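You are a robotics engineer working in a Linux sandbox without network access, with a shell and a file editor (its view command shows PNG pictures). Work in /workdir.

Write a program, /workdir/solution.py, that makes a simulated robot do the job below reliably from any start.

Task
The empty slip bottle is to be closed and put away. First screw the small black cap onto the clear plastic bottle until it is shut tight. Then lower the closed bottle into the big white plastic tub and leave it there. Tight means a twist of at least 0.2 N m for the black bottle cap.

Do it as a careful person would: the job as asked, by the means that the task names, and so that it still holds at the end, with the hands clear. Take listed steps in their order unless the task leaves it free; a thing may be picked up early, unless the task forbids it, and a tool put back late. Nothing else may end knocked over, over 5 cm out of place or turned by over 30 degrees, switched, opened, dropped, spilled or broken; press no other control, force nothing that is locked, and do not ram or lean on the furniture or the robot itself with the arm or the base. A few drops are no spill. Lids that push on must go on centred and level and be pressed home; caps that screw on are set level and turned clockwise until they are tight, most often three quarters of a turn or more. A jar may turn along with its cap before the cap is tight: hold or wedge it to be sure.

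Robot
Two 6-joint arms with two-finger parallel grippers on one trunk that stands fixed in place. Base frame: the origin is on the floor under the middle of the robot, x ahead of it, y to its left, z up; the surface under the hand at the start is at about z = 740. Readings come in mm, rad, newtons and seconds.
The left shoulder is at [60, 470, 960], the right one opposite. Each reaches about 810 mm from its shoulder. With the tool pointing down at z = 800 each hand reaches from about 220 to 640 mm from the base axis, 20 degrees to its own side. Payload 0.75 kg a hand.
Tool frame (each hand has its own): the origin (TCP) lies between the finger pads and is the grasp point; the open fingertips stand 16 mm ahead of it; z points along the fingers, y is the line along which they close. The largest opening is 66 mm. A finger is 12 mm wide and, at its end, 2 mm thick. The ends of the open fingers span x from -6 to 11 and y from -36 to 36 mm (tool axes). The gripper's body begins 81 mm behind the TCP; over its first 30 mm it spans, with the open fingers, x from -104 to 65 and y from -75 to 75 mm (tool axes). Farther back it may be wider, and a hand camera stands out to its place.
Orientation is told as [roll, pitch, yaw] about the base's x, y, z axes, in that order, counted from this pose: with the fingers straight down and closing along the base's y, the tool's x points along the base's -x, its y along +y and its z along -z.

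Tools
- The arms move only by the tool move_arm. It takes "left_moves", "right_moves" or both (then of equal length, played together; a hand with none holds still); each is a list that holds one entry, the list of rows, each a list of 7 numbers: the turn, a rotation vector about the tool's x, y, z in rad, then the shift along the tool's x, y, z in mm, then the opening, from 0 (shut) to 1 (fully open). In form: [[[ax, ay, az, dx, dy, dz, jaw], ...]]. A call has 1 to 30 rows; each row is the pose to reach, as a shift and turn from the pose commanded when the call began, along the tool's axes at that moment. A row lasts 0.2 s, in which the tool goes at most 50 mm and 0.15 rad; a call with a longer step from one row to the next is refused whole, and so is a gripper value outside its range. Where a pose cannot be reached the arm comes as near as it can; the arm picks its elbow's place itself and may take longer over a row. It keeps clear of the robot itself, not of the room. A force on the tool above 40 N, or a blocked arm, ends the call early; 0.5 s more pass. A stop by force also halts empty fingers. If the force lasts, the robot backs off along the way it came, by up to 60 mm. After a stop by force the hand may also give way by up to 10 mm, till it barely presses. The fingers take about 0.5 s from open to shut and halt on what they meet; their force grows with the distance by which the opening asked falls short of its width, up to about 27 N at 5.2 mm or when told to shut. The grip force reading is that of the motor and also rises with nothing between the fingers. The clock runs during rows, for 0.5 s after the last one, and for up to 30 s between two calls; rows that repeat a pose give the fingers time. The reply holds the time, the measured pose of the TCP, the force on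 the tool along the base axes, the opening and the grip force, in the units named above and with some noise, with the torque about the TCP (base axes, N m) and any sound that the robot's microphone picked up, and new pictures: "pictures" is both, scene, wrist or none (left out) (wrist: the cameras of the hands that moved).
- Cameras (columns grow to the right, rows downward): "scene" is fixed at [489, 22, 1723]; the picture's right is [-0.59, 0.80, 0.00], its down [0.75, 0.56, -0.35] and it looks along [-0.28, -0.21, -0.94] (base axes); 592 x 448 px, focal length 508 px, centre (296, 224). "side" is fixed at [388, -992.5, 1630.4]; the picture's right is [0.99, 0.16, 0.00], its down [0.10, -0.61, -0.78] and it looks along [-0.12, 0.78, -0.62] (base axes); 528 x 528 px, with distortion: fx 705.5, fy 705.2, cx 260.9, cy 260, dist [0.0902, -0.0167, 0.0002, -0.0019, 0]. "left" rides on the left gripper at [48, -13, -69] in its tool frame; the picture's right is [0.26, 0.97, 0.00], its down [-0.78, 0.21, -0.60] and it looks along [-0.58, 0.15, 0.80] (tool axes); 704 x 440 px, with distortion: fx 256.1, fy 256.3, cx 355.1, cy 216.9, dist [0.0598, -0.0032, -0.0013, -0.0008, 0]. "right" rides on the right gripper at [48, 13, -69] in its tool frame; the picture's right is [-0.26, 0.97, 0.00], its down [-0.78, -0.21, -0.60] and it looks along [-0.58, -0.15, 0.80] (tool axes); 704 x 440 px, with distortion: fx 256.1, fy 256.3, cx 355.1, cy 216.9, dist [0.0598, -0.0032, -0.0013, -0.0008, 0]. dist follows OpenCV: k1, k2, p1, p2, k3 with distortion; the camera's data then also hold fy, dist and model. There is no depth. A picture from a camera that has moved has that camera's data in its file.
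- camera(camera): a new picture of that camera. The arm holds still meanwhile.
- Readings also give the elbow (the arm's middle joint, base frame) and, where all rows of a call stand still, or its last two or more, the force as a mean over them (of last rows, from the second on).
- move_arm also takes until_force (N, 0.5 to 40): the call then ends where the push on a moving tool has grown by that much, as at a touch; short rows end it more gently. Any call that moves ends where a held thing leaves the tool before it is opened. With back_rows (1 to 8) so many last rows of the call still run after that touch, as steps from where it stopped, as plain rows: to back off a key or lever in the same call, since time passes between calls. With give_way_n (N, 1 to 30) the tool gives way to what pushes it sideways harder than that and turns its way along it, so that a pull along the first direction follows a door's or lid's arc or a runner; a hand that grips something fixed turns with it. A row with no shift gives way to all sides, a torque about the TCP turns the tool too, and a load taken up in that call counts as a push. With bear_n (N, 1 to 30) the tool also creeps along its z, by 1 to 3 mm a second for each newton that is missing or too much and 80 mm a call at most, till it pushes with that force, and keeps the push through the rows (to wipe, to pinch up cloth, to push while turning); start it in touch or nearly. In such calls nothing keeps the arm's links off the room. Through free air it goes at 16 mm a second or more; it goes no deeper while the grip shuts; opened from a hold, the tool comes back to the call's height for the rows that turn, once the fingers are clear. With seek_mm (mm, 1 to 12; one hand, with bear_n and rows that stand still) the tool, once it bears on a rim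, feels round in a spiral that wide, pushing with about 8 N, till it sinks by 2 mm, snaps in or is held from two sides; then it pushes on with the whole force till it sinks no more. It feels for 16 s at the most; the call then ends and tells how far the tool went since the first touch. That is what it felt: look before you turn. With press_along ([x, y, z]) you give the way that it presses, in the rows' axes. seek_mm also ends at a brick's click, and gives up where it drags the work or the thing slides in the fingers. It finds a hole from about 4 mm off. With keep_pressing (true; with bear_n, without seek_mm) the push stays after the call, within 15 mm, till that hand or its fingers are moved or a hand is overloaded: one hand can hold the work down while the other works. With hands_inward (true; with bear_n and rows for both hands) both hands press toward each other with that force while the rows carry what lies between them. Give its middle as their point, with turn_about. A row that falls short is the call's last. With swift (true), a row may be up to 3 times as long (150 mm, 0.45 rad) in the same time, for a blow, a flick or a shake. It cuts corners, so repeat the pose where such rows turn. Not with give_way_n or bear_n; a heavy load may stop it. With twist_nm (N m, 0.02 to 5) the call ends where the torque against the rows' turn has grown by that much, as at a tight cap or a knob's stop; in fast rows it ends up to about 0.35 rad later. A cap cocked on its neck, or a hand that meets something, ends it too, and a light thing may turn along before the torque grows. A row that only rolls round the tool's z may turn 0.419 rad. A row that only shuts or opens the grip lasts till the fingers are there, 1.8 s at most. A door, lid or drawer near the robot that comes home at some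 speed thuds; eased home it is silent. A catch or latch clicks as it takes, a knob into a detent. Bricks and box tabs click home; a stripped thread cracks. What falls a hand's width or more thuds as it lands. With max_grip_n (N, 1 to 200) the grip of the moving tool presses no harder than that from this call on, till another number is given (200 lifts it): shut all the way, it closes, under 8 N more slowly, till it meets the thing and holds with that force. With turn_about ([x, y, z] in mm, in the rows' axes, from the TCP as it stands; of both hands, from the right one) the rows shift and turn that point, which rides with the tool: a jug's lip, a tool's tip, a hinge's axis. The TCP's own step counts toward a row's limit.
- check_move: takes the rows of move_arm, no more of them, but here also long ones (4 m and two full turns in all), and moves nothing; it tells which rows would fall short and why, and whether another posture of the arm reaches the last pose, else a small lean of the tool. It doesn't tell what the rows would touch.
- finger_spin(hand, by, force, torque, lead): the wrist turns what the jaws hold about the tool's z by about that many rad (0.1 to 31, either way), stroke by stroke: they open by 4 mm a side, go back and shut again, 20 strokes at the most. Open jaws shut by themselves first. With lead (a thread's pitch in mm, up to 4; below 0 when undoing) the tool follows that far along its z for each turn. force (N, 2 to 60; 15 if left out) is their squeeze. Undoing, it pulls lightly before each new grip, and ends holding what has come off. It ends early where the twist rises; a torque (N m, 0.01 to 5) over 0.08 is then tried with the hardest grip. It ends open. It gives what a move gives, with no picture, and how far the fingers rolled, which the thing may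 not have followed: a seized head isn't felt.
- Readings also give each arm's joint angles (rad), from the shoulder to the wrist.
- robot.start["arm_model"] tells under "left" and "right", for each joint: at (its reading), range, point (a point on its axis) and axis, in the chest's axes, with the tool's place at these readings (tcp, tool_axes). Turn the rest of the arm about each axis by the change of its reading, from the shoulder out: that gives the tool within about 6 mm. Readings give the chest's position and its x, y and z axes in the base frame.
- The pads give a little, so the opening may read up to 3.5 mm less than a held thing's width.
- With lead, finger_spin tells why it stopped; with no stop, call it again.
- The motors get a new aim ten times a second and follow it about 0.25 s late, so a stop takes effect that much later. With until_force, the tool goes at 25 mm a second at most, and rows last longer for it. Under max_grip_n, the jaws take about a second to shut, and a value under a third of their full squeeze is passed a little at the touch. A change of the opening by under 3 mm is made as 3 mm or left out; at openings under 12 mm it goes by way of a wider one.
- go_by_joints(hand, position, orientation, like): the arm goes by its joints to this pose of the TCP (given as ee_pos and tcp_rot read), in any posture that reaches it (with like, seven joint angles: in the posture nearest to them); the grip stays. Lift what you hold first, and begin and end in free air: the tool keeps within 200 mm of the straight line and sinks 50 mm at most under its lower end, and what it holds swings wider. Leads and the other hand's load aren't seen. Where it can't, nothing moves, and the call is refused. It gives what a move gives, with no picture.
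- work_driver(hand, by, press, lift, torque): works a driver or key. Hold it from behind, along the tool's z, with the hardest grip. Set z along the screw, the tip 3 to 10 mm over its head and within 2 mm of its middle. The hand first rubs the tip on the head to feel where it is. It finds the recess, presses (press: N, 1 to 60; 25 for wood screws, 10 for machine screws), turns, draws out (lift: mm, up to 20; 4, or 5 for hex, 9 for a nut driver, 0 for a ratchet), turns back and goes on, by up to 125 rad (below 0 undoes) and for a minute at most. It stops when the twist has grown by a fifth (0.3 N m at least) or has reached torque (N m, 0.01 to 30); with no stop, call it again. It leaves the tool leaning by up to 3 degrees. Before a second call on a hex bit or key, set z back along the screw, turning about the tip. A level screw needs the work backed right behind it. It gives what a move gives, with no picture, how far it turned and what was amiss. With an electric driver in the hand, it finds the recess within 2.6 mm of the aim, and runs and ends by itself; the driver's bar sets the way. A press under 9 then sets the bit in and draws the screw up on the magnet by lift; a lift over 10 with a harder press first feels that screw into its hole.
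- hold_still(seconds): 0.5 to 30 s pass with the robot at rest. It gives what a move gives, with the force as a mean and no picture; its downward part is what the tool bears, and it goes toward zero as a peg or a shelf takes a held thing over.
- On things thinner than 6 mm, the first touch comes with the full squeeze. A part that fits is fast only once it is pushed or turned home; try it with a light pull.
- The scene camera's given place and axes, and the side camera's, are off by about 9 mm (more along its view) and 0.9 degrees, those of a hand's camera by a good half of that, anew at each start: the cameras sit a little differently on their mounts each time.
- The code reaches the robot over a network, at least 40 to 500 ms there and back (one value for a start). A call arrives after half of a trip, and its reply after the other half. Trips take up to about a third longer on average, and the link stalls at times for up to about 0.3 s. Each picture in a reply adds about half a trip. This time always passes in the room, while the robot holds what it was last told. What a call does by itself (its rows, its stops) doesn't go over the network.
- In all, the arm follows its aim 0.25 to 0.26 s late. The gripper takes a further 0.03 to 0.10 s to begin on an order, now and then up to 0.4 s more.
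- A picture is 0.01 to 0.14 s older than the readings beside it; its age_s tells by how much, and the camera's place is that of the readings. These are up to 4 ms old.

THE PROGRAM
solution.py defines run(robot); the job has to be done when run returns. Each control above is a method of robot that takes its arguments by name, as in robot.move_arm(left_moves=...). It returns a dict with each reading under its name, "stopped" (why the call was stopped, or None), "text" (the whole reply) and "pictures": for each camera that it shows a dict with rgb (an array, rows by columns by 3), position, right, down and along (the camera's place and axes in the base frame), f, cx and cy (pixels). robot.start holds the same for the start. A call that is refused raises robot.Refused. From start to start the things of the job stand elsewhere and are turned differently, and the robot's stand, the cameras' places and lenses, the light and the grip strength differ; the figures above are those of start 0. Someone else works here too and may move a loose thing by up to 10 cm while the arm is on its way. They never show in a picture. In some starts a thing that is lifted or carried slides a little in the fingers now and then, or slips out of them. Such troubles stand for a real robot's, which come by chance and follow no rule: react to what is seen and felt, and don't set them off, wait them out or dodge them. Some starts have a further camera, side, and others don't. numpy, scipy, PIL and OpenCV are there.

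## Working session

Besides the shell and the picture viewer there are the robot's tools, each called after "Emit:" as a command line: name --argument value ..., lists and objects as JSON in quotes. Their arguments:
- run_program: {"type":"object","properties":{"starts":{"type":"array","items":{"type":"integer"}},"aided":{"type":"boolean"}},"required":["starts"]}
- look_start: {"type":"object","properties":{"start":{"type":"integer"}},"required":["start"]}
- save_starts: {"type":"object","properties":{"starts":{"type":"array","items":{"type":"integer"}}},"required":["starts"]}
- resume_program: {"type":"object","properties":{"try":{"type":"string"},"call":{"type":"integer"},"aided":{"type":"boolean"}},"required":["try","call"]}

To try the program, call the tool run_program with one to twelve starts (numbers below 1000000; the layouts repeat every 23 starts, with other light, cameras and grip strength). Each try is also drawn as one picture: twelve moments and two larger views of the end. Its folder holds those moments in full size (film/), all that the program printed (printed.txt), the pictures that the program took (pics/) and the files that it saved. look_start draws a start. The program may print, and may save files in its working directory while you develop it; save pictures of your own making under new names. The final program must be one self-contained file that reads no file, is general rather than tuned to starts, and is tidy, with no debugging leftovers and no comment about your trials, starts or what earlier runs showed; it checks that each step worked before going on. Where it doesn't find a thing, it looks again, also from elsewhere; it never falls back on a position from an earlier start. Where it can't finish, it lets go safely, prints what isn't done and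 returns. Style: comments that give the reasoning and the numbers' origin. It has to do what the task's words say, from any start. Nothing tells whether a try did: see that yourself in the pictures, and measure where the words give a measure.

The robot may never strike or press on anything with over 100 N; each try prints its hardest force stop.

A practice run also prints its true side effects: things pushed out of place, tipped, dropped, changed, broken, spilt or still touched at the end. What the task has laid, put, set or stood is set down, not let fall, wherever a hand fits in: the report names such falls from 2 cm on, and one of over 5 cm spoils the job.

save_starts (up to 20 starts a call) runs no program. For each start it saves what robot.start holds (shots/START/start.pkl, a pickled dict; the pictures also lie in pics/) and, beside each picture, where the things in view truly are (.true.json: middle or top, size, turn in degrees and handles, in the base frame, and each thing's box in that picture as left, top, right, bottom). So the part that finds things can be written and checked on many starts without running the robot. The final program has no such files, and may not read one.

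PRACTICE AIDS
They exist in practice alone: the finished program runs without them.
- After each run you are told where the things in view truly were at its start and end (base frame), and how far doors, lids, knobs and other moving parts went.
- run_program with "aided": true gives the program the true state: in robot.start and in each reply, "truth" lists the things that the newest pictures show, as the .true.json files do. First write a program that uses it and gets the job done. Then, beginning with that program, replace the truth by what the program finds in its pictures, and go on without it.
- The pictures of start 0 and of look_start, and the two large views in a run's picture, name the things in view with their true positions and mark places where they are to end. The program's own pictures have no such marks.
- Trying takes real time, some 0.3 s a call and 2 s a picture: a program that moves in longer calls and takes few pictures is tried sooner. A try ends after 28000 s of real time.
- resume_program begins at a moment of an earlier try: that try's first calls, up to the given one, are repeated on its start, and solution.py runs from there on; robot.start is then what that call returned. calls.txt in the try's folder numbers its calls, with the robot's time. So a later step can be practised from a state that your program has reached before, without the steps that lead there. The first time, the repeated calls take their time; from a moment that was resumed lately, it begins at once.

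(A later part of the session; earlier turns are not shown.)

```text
       aside bottle [443. -17.]->[315.  -4.] right lean 15 (0.2s) roll 0.4 room 42 stow right 5
 4 | tle e  7 2.04/0.16 | cap e  4 1.38/0.28 | tub e 10 1.27/0.15  || | tle e  5 1.66/0.16 | cap e  6 0.91/0.28 | tub e  9 0.88/0.15  || roll -1.3 room 20
       aside bottle [384.  29.]->[327. -28.] left lean 5 (0.1s) stow right 5
 5 | tle e 20 0.76/0.29 | cap e 22 0.91/0.35 | tub e 14 0.93/0.02  || | tle e 23 0.53/0.29 | cap e 24 0.52/0.35 | tub e 19 0.48/0.02  ||
       aside bottle [258. -48.]->[255. -16.] right lean 0 (0.2s) roll -0.3 room 26 stow right 0
 6 | tle e  6 1.78/0.30 | cap e  6 1.68/0.64 | tub e  3 1.23/0.02  || | tle e  7 1.50/0.30 | cap e  7 1.34/0.64 | tub e  5 0.79/0.02  ||
       aside bottle [354. -43.]->[279.  20.] right lean 0 (0.3s) roll 0.1 room 36
       aside bottle [279.  20.]->[ 411. -100.] right lean 0 (0.3s)TypeError('cannot unpack non-iterable NoneType object')
 7 | tle e  3 1.60/0.09 | cap e  5 1.69/0.47 | tub e  5 1.19/0.16  || | tle e  3 1.36/0.09 | cap e  6 1.32/0.47 | tub e  4 0.67/0.16  ||
       aside bottle [350. -14.]->[255.   8.] right lean 0 (0.1s) roll -0.1 room 25 stow right 5
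 8 | tle e 11 2.05/0.23 | cap e 12 1.61/0.20 | tub e  9 1.07/0.12  || | tle e 10 1.60/0.23 | cap e 11 1.09/0.20 | tub e  6 0.64/0.12  ||
       aside bottle [391. -11.]->[279.  -4.] right lean 5 (0.1s) roll -0.3 room 51 stow right 5
 9 | tle e  2 1.46/0.16 | cap e  5 1.56/0.35 | tub e  1 0.71/0.09  || | tle e  3 1.13/0.16 | cap e  7 1.10/0.35 | tub e -1 0.30/0.09  ||
       aside bottle [285.  96.]->[279.   8.] left lean 0 (0.1s) roll 0.1 room 44 stow right 5
10 | tle e  6 1.13/0.13 | cap e  8 1.70/0.39 | tub e  6 1.24/0.12  || | tle e  4 0.68/0.13 | cap e 11 1.23/0.39 | tub e 11 0.81/0.12  ||
       aside bottle [484.  96.]->[399.  56.] left lean 5 (0.2s) roll 0.9 room 30
       aside bottle [399.  56.]->[387.  32.] left lean 0 (0.3s)TypeError('cannot unpack non-iterable NoneType object')
11 | tle e 11 1.19/0.16 | cap e 11 1.32/0.21 | tub e  9 0.84/0.13  || | tle e 17 0.74/0.12 | cap e 18 0.82/0.21 | tub e 15 0.46/0.13  || roll 0.2 room 42 stow right 5
12 | tle e  9 1.19/0.22 | cap e  8 1.89/0.19 | tub e  8 1.07/0.02  || | tle e  9 0.70/0.21 | cap e 10 1.39/0.19 | tub e 11 0.65/0.00  ||
       aside bottle [498. -19.]->[315.  -4.] right lean 20 (0.3s) roll 0.0 room 55 stow right 5
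13 | tle e 14 1.59/0.27 | cap e 11 1.32/0.47 | tub e  8 0.68/0.05  || | tle e 15 1.10/0.27 | cap e 12 0.96/0.47 | tub e -1 0.32/0.05  ||
       aside bottle [400. 170.]->[399.  92.] left lean 0 (0.1s) roll 1.5 room 24
       aside bottle [399.  92.]->[ 459. -124.] right lean 30 (0.1s) stow right 5
14 | tle e 11 0.64/0.18 | cap e 16 1.03/0.37 | tub e 11 1.47/0.04  || | tle e 14 0.56/0.18 | cap e 35 0.48/0.37 | tub e  9 0.95/0.04  ||
       aside bottle [266. 109.]->[291.   8.] left lean 0 (0.1s) roll 0.6 room 55 stow right 5
15 | tle e  4 1.80/0.17 | cap e  5 1.71/0.53 | tub e  4 1.03/0.09  || | tle e  5 1.43/0.17 | cap e  5 1.24/0.53 | tub e 16 0.62/0.09  ||
       aside bottle [414. -69.]->[279. -16.] right lean 0 (0.1s) roll -0.2 room 55 stow right 0
16 | tle e  4 1.70/0.14 | cap e  5 1.66/0.49 | tub e  2 1.07/0.17  || | tle e  4 1.56/0.14 | cap e  6 1.38/0.49 | tub e  5 0.64/0.17  ||
       aside bottle [352. -24.]->[279.  32.] right lean 0 (0.4s) roll 0.0 room 25
       aside bottle [279.  32.]->[303.  44.] left lean 0 (0.4s)TypeError('cannot unpack non-iterable NoneType object')
17 | tle e 13 1.24/0.26 | cap e 14 1.94/0.42 | tub e  9 1.20/0.16  || | tle e 11 0.79/0.26 | cap e 13 1.46/0.42 | tub e  8 0.80/0.16  ||
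       aside bottle [425. -44.]->[255. -28.] right lean 5 (0.2s) roll -0.1 room 25 stow right 0
18 | tle e  8 2.13/0.18 | cap e 10 1.81/0.37 | tub e  8 1.26/0.08  || | tle e  4 1.65/0.11 | cap e  5 1.31/0.37 | tub e  5 0.92/0.08  || roll 0.2 room 29
       aside bottle [304.  11.]->[363. -52.] right lean 0 (0.1s) stow right 5
19 | tle e  7 1.49/0.18 | cap e  1 1.41/0.23 | tub e  3 1.51/0.13  || | tle e  6 1.02/0.18 | cap e  3 1.09/0.22 | tub e  5 1.10/0.11  ||
       aside bottle [494. 100.]->[351.  44.] left lean 5 (0.2s) roll 0.5 room 36
       aside bottle [351.  44.]->[327.  56.] left lean 0 (0.2s)TypeError('cannot unpack non-iterable NoneType object')
20 | tle e 11 1.80/0.26 | cap e 10 1.74/0.26 | tub e 12 1.28/0.23  || | tle e 13 1.46/0.26 | cap e 12 1.22/0.26 | tub e 18 0.87/0.23  || roll -0.3 room 23
       aside bottle [321.  29.]->[255. -16.] left lean 0 (0.2s) stow right 0
21 | tle e  4 1.61/0.18 | cap e  4 1.96/0.44 | tub e  6 1.17/0.20  || | tle e 10 1.22/0.18 | cap e  9 1.43/0.44 | tub e 14 0.76/0.20  || roll -1.0 room 32
       aside bottle [440. 135.]->[291.   8.] left lean 0 (0.2s) stow right 5
22 | tle e  7 0.73/0.27 | cap e  6 1.51/0.37 | tub e 10 1.20/0.14  || | tle e -1 0.33/0.27 | cap e 14 1.05/0.22 | tub e 13 0.80/0.14  || roll -0.1 room 28
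       aside bottle [265.  40.]->[339. -40.] right lean 0 (0.1s) stow right 0
169.36160254478455
```

```bash
cd /workdir && wc -l src/*.py && cat src/a_head.py && cat src/b_vision.py
```

```text
   56 src/a_head.py
  345 src/b_vision.py
  217 src/c_arm.py
  113 src/d_plan.py
  393 src/e_job.py
 1124 total
"""Screw the black cap onto the clear bottle, then stand the bottle in the white tub.

Units are mm, rad and N in the base frame unless a name says otherwise.

The arms' readings are several mm and degrees off, by an amount that changes with the
posture but little between neighbouring poses. So every close move is aimed at the place
at which the hand's own camera shows the thing: the error is then the same in the
measurement and in the move, and it cancels.

The bottle is as wide as the jaws open, so no hand can hold its body. Instead the hand that
turns the cap also presses the bottle onto the table, whose friction holds it still.
"""
import cv2
import numpy as np
from scipy.ndimage import gaussian_filter1d, map_coordinates
from scipy.spatial.transform import Rotation

UP = np.array([0.0, 0.0, 1.0])
DOWNWARD = np.diag([-1.0, 1.0, -1.0])   # tool axes at roll = pitch = yaw = 0
TABLE_Z = 739.0                         # given as "about 740"
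OPEN = 66.0                             # largest opening


class Setback(Exception):
    """A step did not work out; the job goes on from a fresh look at the table."""


def unit(v):
    return v / np.linalg.norm(v, axis=-1, keepdims=True)


def turn(rotvec):
    return Rotation.from_rotvec(rotvec).as_matrix()


def rotvec(matrix):
    return Rotation.from_matrix(matrix).as_rotvec()


def angle(a, b):
    return np.arccos(np.clip(unit(a) @ unit(b), -1, 1))


def swing(a, b):
    """The shortest rotation that takes direction a to direction b."""
    normal = np.cross(unit(a), unit(b))
    size = np.linalg.norm(normal)
    return turn(normal * angle(a, b) / size) if size > 1e-9 else np.eye(3)


def flat(v):
    return float(np.hypot(v[0], v[1]))


def on_table(place):
    return np.array([place[0], place[1], TABLE_Z])
# ---------------------------------------------------------------------------------------
# Seeing. All three things are bodies of revolution of known size, so the outline in a
# single picture gives a thing's place and its axis.
# ---------------------------------------------------------------------------------------

class Shape:
    """A body of revolution: convex parts, each a list of (radius, height) from the foot up.

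    rings are further circles that show as edges, as (radius, height, sign); the sign of an
    edge is +1 where its outside is brighter, -1 where its inside is, 0 where either may be.
    """

    def __init__(self, parts, height, contrast, sign=1, rings=(), mouth=None, lid=None):
        self.parts, self.height, self.contrast = parts, height, contrast
        self.sign, self.rings, self.mouth, self.lid = sign, rings, mouth, lid

    def outline(self, foot, axis, eye, step):
        """Edge points seen from eye, about step apart, with tangents, outward ways, signs."""
        frame = swing(UP, axis)
        eye = frame.T @ (eye - foot)
        far, bearing = max(flat(eye), 1e-6), np.arctan2(eye[1], eye[0])
        rows = []   # radius, height, bearing, rise of the tangent (r, z; 0, 0 = round), sign

        def circle(radius):
            count = max(12, int(2 * np.pi * radius / step))
            return bearing + (np.arange(count) + 0.5) * 2 * np.pi / count

        def facing(low, high, theta):
            return ((high[1] - low[1]) * (far * np.cos(theta - bearing) - low[0])
                    - (high[0] - low[0]) * (eye[2] - low[1])) > 0

        for part, closed_top in self.parts:
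            full = [(0, part[0][1])] + part + [(0, part[-1][1])]
            for (r0, z0), (r1, z1) in zip(part, part[1:]):   # where the view grazes a wall
                cosine = (r0 + (r1 - r0) * (eye[2] - z0) / (z1 - z0)) / far
                if abs(cosine) < 1:
                    off = np.arccos(cosine)
                    sight = unit(np.array([far - r0 * cosine, r0 * np.sin(off), eye[2] - z0]))
                    wall = np.array([(r1 - r0) * cosine, -(r1 - r0) * np.sin(off), z1 - z0])
                    count = int(round(np.linalg.norm(np.cross(wall, sight)) / step))
                    for t in (np.arange(count) + 0.5) / max(count, 1):
                        for theta in (bearing - off, bearing + off):
                            rows.append((r0 + t * (r1 - r0), z0 + t * (z1 - z0), theta,
                                         r1 - r0, z1 - z0, self.sign))
            for i in range(1, len(full) - (1 if closed_top else 2)):   # where it grazes a rim
                theta = circle(full[i][0])
                edge = facing(full[i - 1], full[i], theta) != facing(full[i], full[i + 1], theta)
                rows += [(*full[i], t, 0, 0, self.sign) for t in theta[edge]]
        for radius, height, sign in self.rings:
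            theta = circle(radius)
            if not self.mouth:   # only the near side of a top differs from the silhouette
                theta = theta[far * np.cos(theta - bearing) > 1.3 * radius]
            rows += [(radius, height, t, 0, 0, sign) for t in theta]

        radius, height, theta, rise_r, rise_z, sign = np.array(rows).reshape(-1, 6).T
        out = np.c_[np.cos(theta), np.sin(theta), 0 * theta]
        points = out * radius[:, None] + height[:, None] * UP
        round_ = (rise_z == 0)[:, None]
        tangents = np.where(round_, np.cross(UP, out), out * rise_r[:, None] + rise_z[:, None] * UP)

        def crossing(level):
            t = (level - height) / (eye[2] - height)
            return np.linalg.norm((points + t[:, None] * (eye - points))[:, :2], axis=1)

        seen = np.ones(len(points), bool)
        if self.mouth:   # a ring on the floor shows only through the mouth
            seen = (radius != self.rings[0][0]) | (crossing(self.height) < self.mouth - 3)
        if self.lid:     # the cap hides what lies behind it
            wide, low, high = self.lid
            seen = (height >= low) | (np.minimum(crossing(low), crossing(high)) > wide + 1.5)
        return (points[seen] @ frame.T + foot, unit(tangents[seen]) @ frame.T,
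                out[seen] @ frame.T, sign[seen])


# Sizes are measured from pictures of the things. contrast is the step in log brightness per
# pixel that counts as a clear edge: the bottle shows only as a thin dark line.
BODY = [(31.3, 0), (33, 3.3), (33, 85), (32.2, 89), (17, 113)]
CAP_R, CAP_H, NECK_R, BOTTLE_H, CLOSED_H = 19.5, 16.0, 17.0, 130.0, 133.5
TUB_R, TUB_H, TUB_FLOOR_R, TUB_FLOOR = 87.0, 131.0, 71.5, 7.0
BOTTLE = Shape([(BODY, False), ([(NECK_R, 113), (NECK_R, BOTTLE_H)], False)], BOTTLE_H, 0.02)
CAP = Shape([([(CAP_R, 0), (CAP_R, CAP_H - 0.5)], True)], CAP_H, 0.05,
            rings=[(CAP_R - 0.5, CAP_H, -1)])
CLOSED = Shape([(BODY, False), ([(CAP_R, CLOSED_H - CAP_H), (CAP_R, CLOSED_H - 0.5)], True)],
               CLOSED_H, 0.02, lid=(CAP_R, CLOSED_H - CAP_H, CLOSED_H))
TUB = Shape([([(73.5, 0), (TUB_R, TUB_H)], True)], TUB_H, 0.05, sign=0,
            rings=[(TUB_FLOOR_R, TUB_FLOOR, 1)], mouth=TUB_R)

# A finger's end in the tool frame, measured in the hand cameras' pictures: its corners
# along x, its reach along z, its thickness, and the slopes (x, y per mm back) of the two
# long edges that the camera sees as its outline.
TIP_X, TIP_Z, TIP_THICK = (8.0, -2.0), 17.0, 1.35
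OUTER_SLOPE, INNER_SLOPE = (0.208, 0.413), (-0.348, 0.094)


def finger_corners(width, side, back):
    """A finger's outline from its outer edge round the tip to its inner edge."""
    y = width / 2
    corners = np.array([
        [TIP_X[0] + back * OUTER_SLOPE[0], y + TIP_THICK + back * OUTER_SLOPE[1], TIP_Z - back],
        [TIP_X[0], y + TIP_THICK, TIP_Z], [TIP_X[0], y, TIP_Z], [TIP_X[1], y, TIP_Z],
        [TIP_X[1] + back * INNER_SLOPE[0], y + back * INNER_SLOPE[1], TIP_Z - back]])
    return corners * [1, side, 1]


class Sighting:
    """Where a thing seems to stand, which way its axis points and how well the outline fits."""

    def __init__(self, foot, axis, score=0.0, share=0.0):
        self.foot, self.axis = np.array(foot, float), unit(np.array(axis, float))
        self.score, self.share = score, share

    def at(self, height):
        return self.foot + height * self.axis

    def moved(self, rotation, shift):
        return Sighting(rotation @ self.foot + shift, rotation @ self.axis, self.score, self.share)

    def merit(self):
        """The score, discounted where less than 60 % of the outline is in view."""
        return self.score * min(1.0, self.share / 0.6)


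class View:
    """One picture with its camera."""

    def __init__(self, picture):
        self.eye = np.array(picture["position"], float)
        u, _, vt = np.linalg.svd(np.array([picture[k] for k in ("right", "down", "along")]).T)
        self.axes = u @ vt
        self.focal = np.array([picture["f"], picture.get("fy", picture["f"])])
        self.centre = np.array([picture["cx"], picture["cy"]])
        self.dist = picture.get("dist", np.zeros(5))
        self.rgb = picture["rgb"]
        logs = np.log(self.rgb.astype(np.float32) + 8)
        # Log brightness makes edges alike in any light. The table is brown and the things
        # are neutral, so some red-minus-blue is added for them to stand out the more.
        warmth = cv2.GaussianBlur(logs[..., 0] - logs[..., 2], (0, 0), 0.7)
        self.grey = cv2.GaussianBlur(logs.mean(2) + 0.5 * warmth, (0, 0), 0.7)
        self.free = np.zeros(self.grey.shape, np.uint8)   # 1 where nothing of the hand shows
        self.free[3:-3, 3:-3] = 1

    def project(self, points):
        local = (points - self.eye) @ self.axes
        depth = np.maximum(local[..., 2], 1.0)
        x, y = np.clip(local[..., 0] / depth, -2, 2), np.clip(local[..., 1] / depth, -2, 2)
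        k1, k2, p1, p2, k3 = self.dist
        r2 = x * x + y * y
        gain = 1 + r2 * (k1 + r2 * (k2 + r2 * k3))
        bent = np.stack([x * gain + 2 * p1 * x * y + p2 * (r2 + 2 * x * x),
                         y * gain + p1 * (r2 + 2 * y * y) + 2 * p2 * x * y], -1)
        return bent * self.focal + self.centre

    def cover(self, pixels, margin=4):
        """Leave the convex hull of these pixels out of all fits."""
        hull = cv2.convexHull(np.round(pixels).astype(np.int32))
        cv2.fillConvexPoly(self.free, hull, 0)
        cv2.polylines(self.free, [hull], True, 0, 2 * margin)

    def cells(self, pixels):
        rows, columns = self.free.shape
        return (np.clip(np.rint(pixels[..., 1]).astype(int), 0, rows - 1),
                np.clip(np.rint(pixels[..., 0]).astype(int), 0, columns - 1))

    def edges(self, points, tangents, outward):
        """The pixels of edge points, their outward normals, and how far each moves along its
        normal for a mm along the base's x, y and z."""
        pixels = self.project(points)
        slopes = np.stack([self.project(points + 0.01 * e) - pixels for e in np.eye(3)], -1) / 0.01
        along = np.einsum("nij,nj->ni", slopes, tangents)
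        normals = unit(np.c_[along[:, 1], -along[:, 0]] + 1e-12)
        gains = np.einsum("ni,nij->nj", normals, slopes)
        flip = np.where((gains * outward).sum(1) < 0, -1.0, 1.0)[:, None]
        return pixels, normals * flip, gains * flip

    def profiles(self, pixels, normals, signs, reach):
        """Edge strength across each edge point, every quarter pixel out to +-reach."""
        offsets = np.arange(-reach - 0.5, reach + 0.51, 0.25)
        across = pixels[:, None] + offsets[:, None] * normals[:, None]
        sideways = np.c_[-normals[:, 1], normals[:, 0]][:, None]
        # Three parallel lines are averaged against the grain; the difference between the
        # outer two tells of an edge that runs some other way.
        lines = [map_coordinates(self.grey, (across + k * sideways).T[::-1], order=1,
                                 mode="nearest").T for k in (-1.5, 0, 1.5)]
        mean = sum(lines) / 3
        step = mean[:, 4:] - mean[:, :-4]
        step = np.where(signs[:, None] == 0, np.abs(step), step * signs[:, None])
        step -= np.abs(lines[2] - lines[0])[:, 2:-2] / 3
        return offsets[2:-2], np.maximum(step, 0) * self.free[self.cells(across[:, 2:-2])]

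    def match(self, model, move, state, spread, contrast, reach):
        """Fit a model's edges to the picture. Returns the state, the score and the visible share.

        model(state) gives the edge points, tangents, outward ways, signs, the point that turns
        are taken about, and the state's present distance from the prior; move(state, d) shifts
        and turns it by the six numbers d; spread holds the prior's standard deviations.
        """
        draws = np.random.default_rng(0).standard_normal((6000, 6))
        draws[0] = 0
        prior = np.diag(1 / np.square(spread))
        # Random trials get near the best fit from afar, then least squares finish it.
        stages = [(r, True) for r in (reach, reach, reach / 2, reach / 2, 3) if r >= 3]
        for span, rough in stages + [(2.5, False), (2, False), (2, False), (2, False), (4, None)]:
            points, tangents, outward, signs, pivot, drift = model(state)
            pixels, normals, gains = self.edges(points, tangents, outward)
            seen = self.free[self.cells(pixels)] > 0
            if seen.sum() < 12:
                return state, 0.0, 0.0
            jac = np.c_[gains, np.cross(points - pivot, gains)][seen]
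            offsets, steps = self.profiles(pixels[seen], normals[seen], signs[seen], round(span))
            strength = np.tanh(steps / contrast)
            if rough is None:
                # An outline is an edge with a quiet outside; clutter has edges everywhere.
                on, off = strength[:, np.abs(offsets) <= 0.75], strength[:, offsets >= 3]
                return state, on.max(1).mean() - 0.5 * off.mean(), seen.mean()
            if rough:
                smooth = gaussian_filter1d(strength, max(span / 2, 2), axis=1, mode="constant")
                smooth[:, [0, -1]] = 0
                scatter = np.linalg.inv(jac.T @ jac / len(jac) / (span / 5) ** 2 + prior)
                trials = draws @ np.linalg.cholesky(scatter).T
                index = np.clip(np.rint((trials @ jac.T - offsets[0]) * 4).astype(int),
                                0, len(offsets) - 1)
                merit = smooth[np.arange(len(jac)), index].mean(1)
                merit -= 0.004 * (np.square((trials + drift) / spread)).sum(1)
                change = trials[np.argmax(merit)]
            else:
                pull = steps ** 3 * np.exp(-0.5 * np.square(offsets / (span / 2)))
                misses = (pull * offsets).sum(1) / (pull.sum(1) + 1e-15)
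                weights = strength.max(1) ** 2 / (1 + np.square(misses / (span / 4)))
                # Errors along an outline go together, so a point counts as 0.7 px, not less.
                weighted = jac.T * weights / 0.7 ** 2
                change = np.linalg.solve(weighted @ jac + prior, weighted @ misses - prior @ drift)
            state = move(state, change)

    def fit(self, shape, guess, shift=(30, 30, 12), tilt=0.06, reach=12):
        """Refine a guess, which is taken to be good to about shift (mm) and tilt (rad)."""
        middle = shape.height / 2
        step = np.linalg.norm(guess.at(middle) - self.eye) / self.focal[0] * 3   # 3 px apart

        def model(s):
            drift = np.r_[s.at(middle) - guess.at(middle), np.cross(guess.axis, s.axis)]
            return *shape.outline(s.foot, s.axis, self.eye, step), s.at(middle), drift

        def move(s, d):
            axis = turn(d[3:]) @ s.axis
            return Sighting(s.at(middle) + d[:3] - middle * axis, axis)

        spread = np.r_[shift, tilt, tilt, tilt]
        found, score, share = self.match(model, move, guess, spread, shape.contrast, reach)
        return Sighting(found.foot, found.axis, score, share)

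    def scan(self, shape, low, high, level, axis=UP):
        """Score the outline on a grid of places between two corners, standing on this level."""
        slope = [cv2.Sobel(self.grey, cv2.CV_32F, *d) / 8 for d in ((1, 0), (0, 1))]
        maps = []
        for theta in np.arange(16) * np.pi / 8:
            c, s = np.cos(theta), np.sin(theta)
            step = c * slope[0] + s * slope[1] - np.abs(c * slope[1] - s * slope[0])
            maps.append(cv2.dilate(np.tanh(np.maximum(step, 0) / shape.contrast), np.ones((3, 3))))
        maps = np.array(maps, np.float32)
        maps = np.concatenate([maps, np.maximum(maps, np.roll(maps, 8, 0))])   # either sign
        maps = (maps - [cv2.blur(m, (15, 15)) for m in maps]) * self.free
        # The outline changes slowly with the place, so one serves a tile of 30 mm.
        tile = np.mgrid[-15:15:2.5, -15:15:2.5].reshape(2, -1).T
        tile = np.c_[tile, np.zeros(len(tile))]
        places, scores = [], []
        for x in np.arange(low[0] + 15, high[0] + 15, 30):
            for y in np.arange(low[1] + 15, high[1] + 15, 30):
                foot = np.array([x, y, level])
                *edge, signs = shape.outline(foot, axis, self.eye, shape.height / 50 + 3)
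                if len(signs) < 12:
                    continue
                pixels, normals, _ = self.edges(*edge)
                if self.free[self.cells(pixels)].mean() < 0.15:
                    continue
                bins = np.rint(np.arctan2(normals[:, 1], normals[:, 0]) * 8 / np.pi).astype(int)
                bins = (bins + 8 * (signs < 0)) % 16 + 16 * (signs == 0)
                rows, columns = self.cells(self.project(edge[0] + tile[:, None]))
                seen = self.free[rows, columns].mean(1)
                scores.append(maps[bins, rows, columns].mean(1) / np.sqrt(np.maximum(seen, 0.4)))
                places.append(foot + tile)
        if not places:
            return np.zeros((0, 3)), np.zeros(0)
        return np.concatenate(places), np.concatenate(scores)

    def search(self, shape, low, high, level=TABLE_Z, axis=UP, tilt=0.06, count=4):
        """The likeliest places of a thing between two corners, best first."""
        places, scores = self.scan(shape, low, high, level, axis)
        found = []
        while len(found) < count and len(scores):
            best = places[np.argmax(scores)]
            reach = np.clip(16 * self.focal[0] / np.linalg.norm(best - self.eye), 3, 16)
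            found.append(self.fit(shape, Sighting(best, axis), tilt=tilt,
                                  reach=reach if tilt > 0.03 else 3))
            others = np.linalg.norm(places - best, axis=1) > 20
            places, scores = places[others], scores[others]
        return sorted(found, key=Sighting.merit, reverse=True)

    def clutter(self, places, radius):
        """The strongest edge within radius of each place: low where the table is bare."""
        soft = cv2.GaussianBlur(self.grey, (0, 0), 1.0)
        edges = np.hypot(cv2.Sobel(soft, cv2.CV_32F, 1, 0), cv2.Sobel(soft, cv2.CV_32F, 0, 1)) / 8
        edges[self.free == 0] = np.inf
        disc = [(x, y, 0) for x in range(-radius, radius + 1, 4)
                for y in range(-radius, radius + 1, 4) if np.hypot(x, y) <= radius]
        return edges[self.cells(self.project(places[:, None] + disc))].max(1)

    def locate_camera(self):
        """Where a hand camera really sits, from its view of the two open fingers' ends.

        The camera's given place has to be in the tool frame, and so is the result.
        """
        points, tangents, outward = [], [], []
        for side in (-1, 1):
            corners = finger_corners(OPEN, side, 45)
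            for i, count in ((0, 14), (2, 6), (3, 14)):
                a, b = corners[i], corners[i + 1]
                for t in np.linspace(0.1, 0.9, count):
                    point = a + t * (b - a)
                    points.append(point)
                    tangents.append(unit(b - a))
                    outward.append(point - corners.mean(0) * [1, 1, 0] - [0, 0, min(point[2], 7)])
        points, tangents, outward = np.array(points), np.array(tangents), np.array(outward)

        # Moving the fingers one way looks like moving the camera the other way.
        def model(s):
            moved = (points - self.eye) @ turn(s[3:]).T + self.eye + s[:3]
            return moved, tangents, outward, np.ones(len(points)), self.eye, s

        spread = np.r_[6, 6, 6, 0.006, 0.006, 0.006]   # the mounts' errors as given
        fits = [self.match(model, np.add, np.r_[x, y, z, 0, 0, 0], spread, 0.1, 20)
                for x, z in ((-6, 6), (0, 0), (6, -6)) for y in (-4, 4)]
        state, score, _ = max(fits, key=lambda f: f[1])
        back = turn(-state[3:])
        return self.eye - back @ state[:3], back @ self.axes, score

    def cover_fingers(self, tcp, axes, width):
        for side in (-1, 1):
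            # Behind 55 mm a finger bulges outward and then runs off the picture.
            bulge = np.array([[22, width / 2 + 36, -36], [22, width / 2 + 60, -60],
                              [-30, width / 2 + 4, -65]]) * [1, side, 1]
            corners = np.vstack([finger_corners(width, side, 55), bulge])
            self.cover(self.project(corners @ axes.T + tcp))

    def cover_thing(self, shape, thing):
        self.cover(self.project(shape.outline(thing.foot, thing.axis, self.eye, 2)[0]))
```

```bash
cd /workdir && cat src/c_arm.py && cat src/d_plan.py
```

```text
# ---------------------------------------------------------------------------------------
# Moving. Each joint sticks until its command leads it by some mrad, which at the tool is
# up to 15 mm. Paths are therefore planned in joint angles, each joint is given that lead in
# the direction it is to go, and the lead is learnt from the moves as they are made.
# ---------------------------------------------------------------------------------------

JOINTS = [0, 1, 3, 4, 5, 6]   # the third reading is a dummy: its range is zero
# First guess of the lead for going down / up in angle: waist, shoulder, elbow, forearm,
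# wrist, roll. The shoulder needs most when it lifts the arm.
FIRST_LEADS = np.array([[-2, -28, -3, -2, -4, -1], [2, 11, 5, 2, 1, 1]]) / 1000
LEAD_SPREAD = np.array([6, 18, 12, 8, 10, 8]) / 1000   # how far friction can take it from that
# Changes smaller than this (about 0.5 mm at the tool) are not worth a reversal of the joint.
LEAST_CHANGE = np.array([1, 1.5, 1.5, 2.5, 2.5, 5]) / 1000
STIFFNESS = 300e3   # N mm per rad of shoulder and elbow: force readings against their lag
WRIST_BACK = 200.0  # from the TCP to the wrist's centre, after the arm model
ROLL_LIMIT = 2.8    # the roll joint ends at 3.05


class Arm:
    """One arm with its gripper and its camera."""

    def __init__(self, robot, name):
        self.robot, self.name = robot, name
        start = robot.start
        model = start["arm_model"][name]
        origin, chest = np.array(start["chest position"]), np.array(start["chest axes"])
        self.zero = np.array(model["at"])[JOINTS]
        self.limits = np.array(model["range"])[JOINTS]
        self.pivots = np.array(model["point"])[JOINTS] @ chest + origin
        self.hinges = unit(np.array(model["axis"])[JOINTS] @ chest)
        self.zero_tcp = np.array(model["tcp"]) @ chest + origin
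        self.zero_axes = Rotation.from_matrix((np.array(model["tool_axes"]) @ chest).T).as_matrix()
        self.roll_sign = np.sign(self.hinges[5] @ self.zero_axes[:, 2])
        self.shoulder = self.pivots[1]
        self.leads = FIRST_LEADS.copy()
        self.skew = np.eye(3)   # takes the tool's axes as they are read to the true ones
        self.read(start)
        self.command = self.joints.copy()
        self.jaw = 1.0
        self.backdrops = []     # pictures of the open fingers
        self.lens = None        # the camera's place and axes in the tool frame

    def read(self, reply):
        def get(key):
            return np.array(reply[f"{self.name}_{key}"], float)

        as_read = Rotation.from_euler("xyz", get("tcp_rot")).as_matrix() @ DOWNWARD
        self.tcp, self.axes = get("ee_pos"), self.skew @ as_read
        self.force, self.width = get("ft_force"), float(get("gripper_width"))
        self.twist = -get("torque") @ as_read[:, 2]   # N m against a clockwise turn
        # The pose is read to finer steps than the angles are.
        self.joints = self.solve(self.tcp, as_read, get("joint angles")[JOINTS])

    def forward(self, joints):
        """The tool's place and axes at these angles, and each joint's point and axis."""
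        rotation, shift = np.eye(3), np.zeros(3)
        pivots, hinges = [], []
        turns = turn(self.hinges * (joints - self.zero)[:, None])
        for pivot, hinge, step in zip(self.pivots, self.hinges, turns):
            pivots.append(rotation @ pivot + shift)
            hinges.append(rotation @ hinge)
            shift = shift + rotation @ (pivot - step @ pivot)
            rotation = rotation @ step
        return (rotation @ self.zero_tcp + shift, rotation @ self.zero_axes,
                np.array(pivots), np.array(hinges))

    def solve(self, tcp, axes, joints):
        """The angles that come nearest to a pose, starting from these."""
        for _ in range(40):
            place, frame, pivots, hinges = self.forward(joints)
            error = np.r_[tcp - place, WRIST_BACK * rotvec(axes @ frame.T)]
            if np.linalg.norm(error) < 0.02:
                break
            jac = np.c_[np.cross(hinges, place - pivots), WRIST_BACK * hinges].T
            change = np.linalg.solve(jac.T @ jac + 4 * np.eye(6), jac.T @ error)
            joints = np.clip(joints + change * min(1.0, 0.3 / np.abs(change).max()), *self.limits.T)
        return joints

    def stretch(self, tcp, axes):
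        """How far the wrist is from the shoulder in this pose; the straight arm has 605 mm."""
        return np.linalg.norm(tcp - WRIST_BACK * self.skew.T @ axes[:, 2] - self.shoulder)

    def facing(self, place, lean=0.0, roll=0.0):
        """Tool axes with the fingers leaning outward from straight down, and the camera
        looking away from the shoulder over this place, or roll to the left of that."""
        bearing = np.arctan2(place[1] - self.shoulder[1], place[0] - self.shoulder[0])
        return turn((bearing + roll) * UP) @ turn([0, -lean, 0]) @ DOWNWARD

    def send(self, rows, pictures="none", **options):
        reply = self.robot.move_arm(**{f"{self.name}_moves": [np.array(rows, float).tolist()]},
                                    pictures=pictures, **options)
        self.read(reply)
        if reply["stopped"]:
            self.command = self.joints.copy()   # a stop leaves the command at the tool
            raise Setback(f"the {self.name} arm was stopped: {reply['stopped']}")
        return reply

    def drive(self, commands):
        """Command these joint angles, a row each, and the last twice for the arm to settle."""
        commands = [*commands, commands[-1]]
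        while commands:
            tcp, axes = self.forward(self.command)[:2]
            rows, last = [], self.command
            while commands and len(rows) < 30:
                # Split what is longer than a row may be: 50 mm and 0.15 rad.
                before, after = self.forward(last), self.forward(commands[0])
                size = max(np.linalg.norm(after[0] - before[0]) / 47,
                           np.linalg.norm(rotvec(after[1] @ before[1].T)) / 0.14)
                last = commands.pop(0) if size <= 1 else last + (commands[0] - last) / np.ceil(size)
                place, frame = self.forward(last)[:2]
                rows.append([*rotvec(axes.T @ frame), *(axes.T @ (place - tcp)), self.jaw])
            self.send(rows)
            self.command = last

    def move(self, tcp, axes=None, pace=40, touching=False):
        """Go straight to a pose at pace mm a row; the last rows slow down."""
        axes = self.axes if axes is None else axes
        if self.stretch(tcp, axes) > 600:
            raise Setback(f"the {self.name} arm does not reach that far")
        shift, spin = tcp - self.tcp, rotvec(axes @ self.axes.T)
        count = max(np.linalg.norm(shift) / pace, np.linalg.norm(spin) / 0.13, 0.1)
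        short = [back for back in (0, 0.1, 0.35, 0.8, *np.arange(1.5, count)) if back < count]
        held, joints = self.joints.copy(), self.joints
        command, heading, commands = self.command, np.zeros(6), []
        for part in 1 - np.array(short[::-1]) / count:
            frame = self.skew.T @ turn(spin * part) @ self.axes
            joints = self.solve(self.tcp + shift * part, frame, joints)
            moving = np.abs(joints - held) > np.where((joints - held) * heading > 0, 0, LEAST_CHANGE)
            heading[moving] = np.sign(joints - held)[moving]
            held[moving] = joints[moving]
            command = np.where(moving, held + np.where(heading > 0, *self.leads[::-1]), command)
            commands.append(command)
        self.drive(commands)
        if not touching:
            self.learn(heading)

    def learn(self, heading):
        """Take half of each new lead: single readings scatter as much as the leads are large."""
        lead = self.command - self.joints
        likely = np.clip(lead, FIRST_LEADS[0] - LEAD_SPREAD, FIRST_LEADS[1] + LEAD_SPREAD)
        self.command = self.joints + likely   # more than that means the robot altered its aim
        for row, way in enumerate((-1, 1)):
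            self.leads[row] += np.where(heading == way, (likely - self.leads[row]) / 2, 0)

    def rolled(self):
        """How far the hand is rolled to the left of the middle of its range."""
        return -self.roll_sign * self.joints[5]

    def roll(self, by, pace=0.4):
        """Roll the wrist alone, clockwise as seen from behind the hand, at pace rad a row."""
        count = max(1, int(np.ceil(abs(by) / pace)))
        self.send([[0, 0, by * (k + 1) / count, 0, 0, 0, self.jaw] for k in range(count)])
        self.command = self.command + np.eye(6)[5] * by * self.roll_sign

    def bear(self, force):
        """Press straight down with about this force, or with 0 stay put without any strain.

        A command that merely lies below the tool would also push sideways; so each joint is
        offset by its own share of the force.
        """
        place, _, pivots, hinges = self.forward(self.joints)
        share = -np.cross(hinges, place - pivots)[:, 2] * force / STIFFNESS
        lead = self.leads.mean(0)
        if force:
            lead[1] = self.leads[1, 1]
        change = self.joints + lead + share - self.command
        self.drive([self.command + change * part for part in (0.4, 0.7, 0.9, 1.0)])

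    def sink(self, tcp, axes, beyond=7.0, steps=3):
        """Go down to a pose and on until something stops the hand. Returns whether it did.

        The force readings hold more friction than this touch has force, but a hand that is
        held up stays several mm above its aim.
        """
        for step in range(1, steps + 1):
            aim = tcp - step * beyond * UP
            self.move(aim, axes, pace=6, touching=True)
            if self.tcp[2] - aim[2] > beyond / 2:
                return True
        return False

    def grip(self, width):
        self.jaw = width / OPEN
        self.send([[0, 0, 0, 0, 0, 0, self.jaw]] * 2, max_grip_n=200)

    def look(self):
        """A picture from the hand's camera, with the fingers left out."""
        reply = self.send([[0, 0, 0, 0, 0, 0, self.jaw]], pictures="wrist")
        view = View(reply["pictures"][self.name])
        if self.width > OPEN - 0.5 and len(self.backdrops) < 4:
            self.calibrate(View(reply["pictures"][self.name]))
        view.eye, view.axes = self.tcp + self.axes @ self.lens[0], self.axes @ self.lens[1]
        view.cover_fingers(self.tcp, self.axes, self.width)
        return view

    def calibrate(self, view):
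        """In the mean of several pictures the fingers stay sharp and all else fades."""
        self.backdrops.append(view.grey)
        as_read = self.skew.T @ self.axes
        view.eye, view.axes = as_read.T @ (view.eye - self.tcp), as_read.T @ view.axes
        view.grey = np.mean(self.backdrops, 0)
        self.lens = view.locate_camera()

    def level(self, view, thing):
        """Take a standing thing's axis for the true upright, and correct hand and view by it."""
        fix = swing(thing.axis, UP)
        shift = self.tcp - fix @ self.tcp
        self.skew, self.axes = fix @ self.skew, fix @ self.axes
        view.eye, view.axes = fix @ view.eye + shift, fix @ view.axes
        return thing.moved(fix, shift)

    def inward(self, thing):
        """A sighting in the tool frame."""
        return thing.moved(self.axes.T, -self.axes.T @ self.tcp)

    def outward(self, thing):
        return thing.moved(self.axes, self.tcp)
# ---------------------------------------------------------------------------------------
# Planning: where the hands can reach and grip without touching anything else.
# ---------------------------------------------------------------------------------------

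PAD = np.array([0.0, 0.0, 10.0])   # the middle of the last 15 mm of the pads, tool frame
# Heights over a thing's foot at which PAD grips it: the fingertips then stay 2 to 4 mm
# above the table or the cap's lower edge, or above the shoulder of the open bottle.
GRIP_HEIGHT = {CAP: 10.0, BOTTLE: 124.5, CLOSED: CLOSED_H - CAP_H + 10}
RADIUS = {CAP: 20.0, BOTTLE: 33.0, CLOSED: 33.0, TUB: 88.0}
# Each thing as a stack of cylinders (radius, height) that contains it.
BULK = {CAP: [(20, 16)], BOTTLE: [(33, 98), (27, 110), (20, 130)],
        CLOSED: [(33, 98), (27, 110), (20, 138)], TUB: [(88, 131)]}
# The hand is a cross, not the box that is given for it. Its parts, as (x, y, z) ranges in the
# tool frame: fingers, their rail, the camera, the bracket opposite, the motor and the wrist.
HAND = np.vstack([np.stack(np.meshgrid(*(np.linspace(*span, 5) for span in box)), -1).reshape(-1, 3)
                  for box in (((-12, 14), (-46, 46), (-10, 0)), ((-28, 28), (-75, 75), (-111, -35)),
                              ((25, 65), (-25, 25), (-85, -55)), ((-104, -25), (-24, 24), (-130, -81)),
                              ((-45, 45), (-45, 45), (-230, -111)))])
EASY_STRETCH = 582.0   # leaves the elbow bent by 0.55 rad, and room for the readings' errors
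HOVER = 65.0           # a first look from this far behind a grip clears what stands there
OVER_RIM = TUB_H + 28  # the bottle's foot passes over the tub at this height
# Things are put aside between the robot's own platform and the cloth that lies beyond them.
WORK_LOW, WORK_HIGH = np.array([255.0, -160.0]), np.array([470.0, 160.0])


def clearance(tcp, axes, things):
    """The least distance of the hand from the table and these things, given as shape: foot."""
    points = HAND @ axes.T + tcp
    least = points[125:, 2].min() - TABLE_Z
    for shape, foot in things.items():
        apart = np.linalg.norm(points[:, :2] - foot[:2], axis=1)
        for radius, height in BULK[shape]:
            beside, above = apart - radius, points[:, 2] - TABLE_Z - height
            outside = np.hypot(np.maximum(beside, 0), np.maximum(above, 0))
            least = min(least, np.where(outside > 0, outside, np.maximum(beside, above)).min())
    return least


def grip_tcp(shape, foot, axes):
    return foot + GRIP_HEIGHT[shape] * UP - axes @ PAD


def least_lean(arm, shape, stops, others, most):
    """The least outward lean of the hand with which it can hold a thing at all these stops,
    each a foot and the height by which it has to be raised there; None if there is none."""
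    for lean in np.arange(0, most + 0.01, np.radians(5)):
        poses = [(foot, rise, arm.facing(foot, lean)) for foot, rise in stops]
        if (all(arm.stretch(grip_tcp(shape, foot + rise * UP, axes), axes) < EASY_STRETCH
                for foot, rise, axes in poses)
                and all(clearance(grip_tcp(shape, foot, axes), axes, others) > 12
                        for foot, _, axes in poses)):
            return lean
    return None


def cap_roll(arm, cap, others):
    """The roll of the upright hand for picking up the cap, and the clearance that it leaves.

    Where there is room the bottle is kept to one side, where the camera sees it past a finger.
    """
    def rate(roll):
        axes = arm.facing(cap, roll=roll)
        room = clearance(grip_tcp(CAP, cap, axes), axes, others)
        aside = angle(-axes[:, 0], others[BOTTLE] - cap + 1e-6)
        return min(room, 24) - 2 * abs(aside - 1.4) - 0.3 * abs(roll), roll, room

    return max(map(rate, np.arange(-2.6, 2.61, 0.1)))[1:]


def stow_plan(arms, bottle, tub):
    """The arm and the lean for taking the bottle from this place into the tub, or None.

    Beyond 25 degrees the camera would see too little of the tub, and come near its rim.
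    """
    stops = [(bottle, OVER_RIM), (tub + TUB_FLOOR * UP, OVER_RIM)]
    plans = [(least_lean(arm, CLOSED, stops, {TUB: tub}, np.radians(25)), arm) for arm in arms]
    return min((plan for plan in plans if plan[0] is not None), key=lambda p: p[0], default=None)


def free_way(shape, start, end, others):
    """Whether a thing that is barely lifted gets there, and stands there, clear of the others."""
    way = start[:2] + np.linspace(0, 1, 20)[:, None] * (end - start)[:2]
    for other, foot in others.items():
        gaps = np.linalg.norm(way - foot[:2], axis=1) - RADIUS[shape] - RADIUS[other]
        if gaps[-1] < 40 or gaps.min() < min(25, gaps[0] - 2):
            return False
    return True


def shift_plan(arms, shape, start, others, views, drawback):
    """The arm, the lean and the place for putting a thing aside.

    drawback(place) tells how ill a place suits what is to come, counted in mm of way.
    """
    grid = np.mgrid[WORK_LOW[0]:WORK_HIGH[0]:12, WORK_LOW[1]:WORK_HIGH[1]:12].reshape(2, -1).T
    places = np.array([on_table(p) for p in grid if flat(p - start[:2]) > 25
                       and free_way(shape, start, on_table(p), others)]).reshape(-1, 3)
    # What only one camera shows at a place stands in front of it, not on it. Wood grain and
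    # shadows make edges of up to 0.03; a tool that lies there makes far stronger ones.
    clutter = np.min([view.clutter(places, int(RADIUS[shape]) + 12) for view in views], 0)
    costs = np.linalg.norm(places - start, axis=1) + 6000 * np.clip(clutter - 0.03, 0, 0.1)
    best = (np.inf, None)
    for cost, place in sorted(zip(costs, places), key=lambda pair: pair[0]):
        if cost > best[0]:
            break
        cost += drawback(place)
        for arm in arms if cost < best[0] else ():
            lean = least_lean(arm, shape, [(start, HOVER), (place, HOVER)], others, np.radians(45))
            if lean is not None and cost + 100 * lean < best[0]:
                best = (cost + 100 * lean, (arm, lean, place))
    if best[1] is None:
        raise Setback("no hand can move the thing to a better place")
    return best[1]
```

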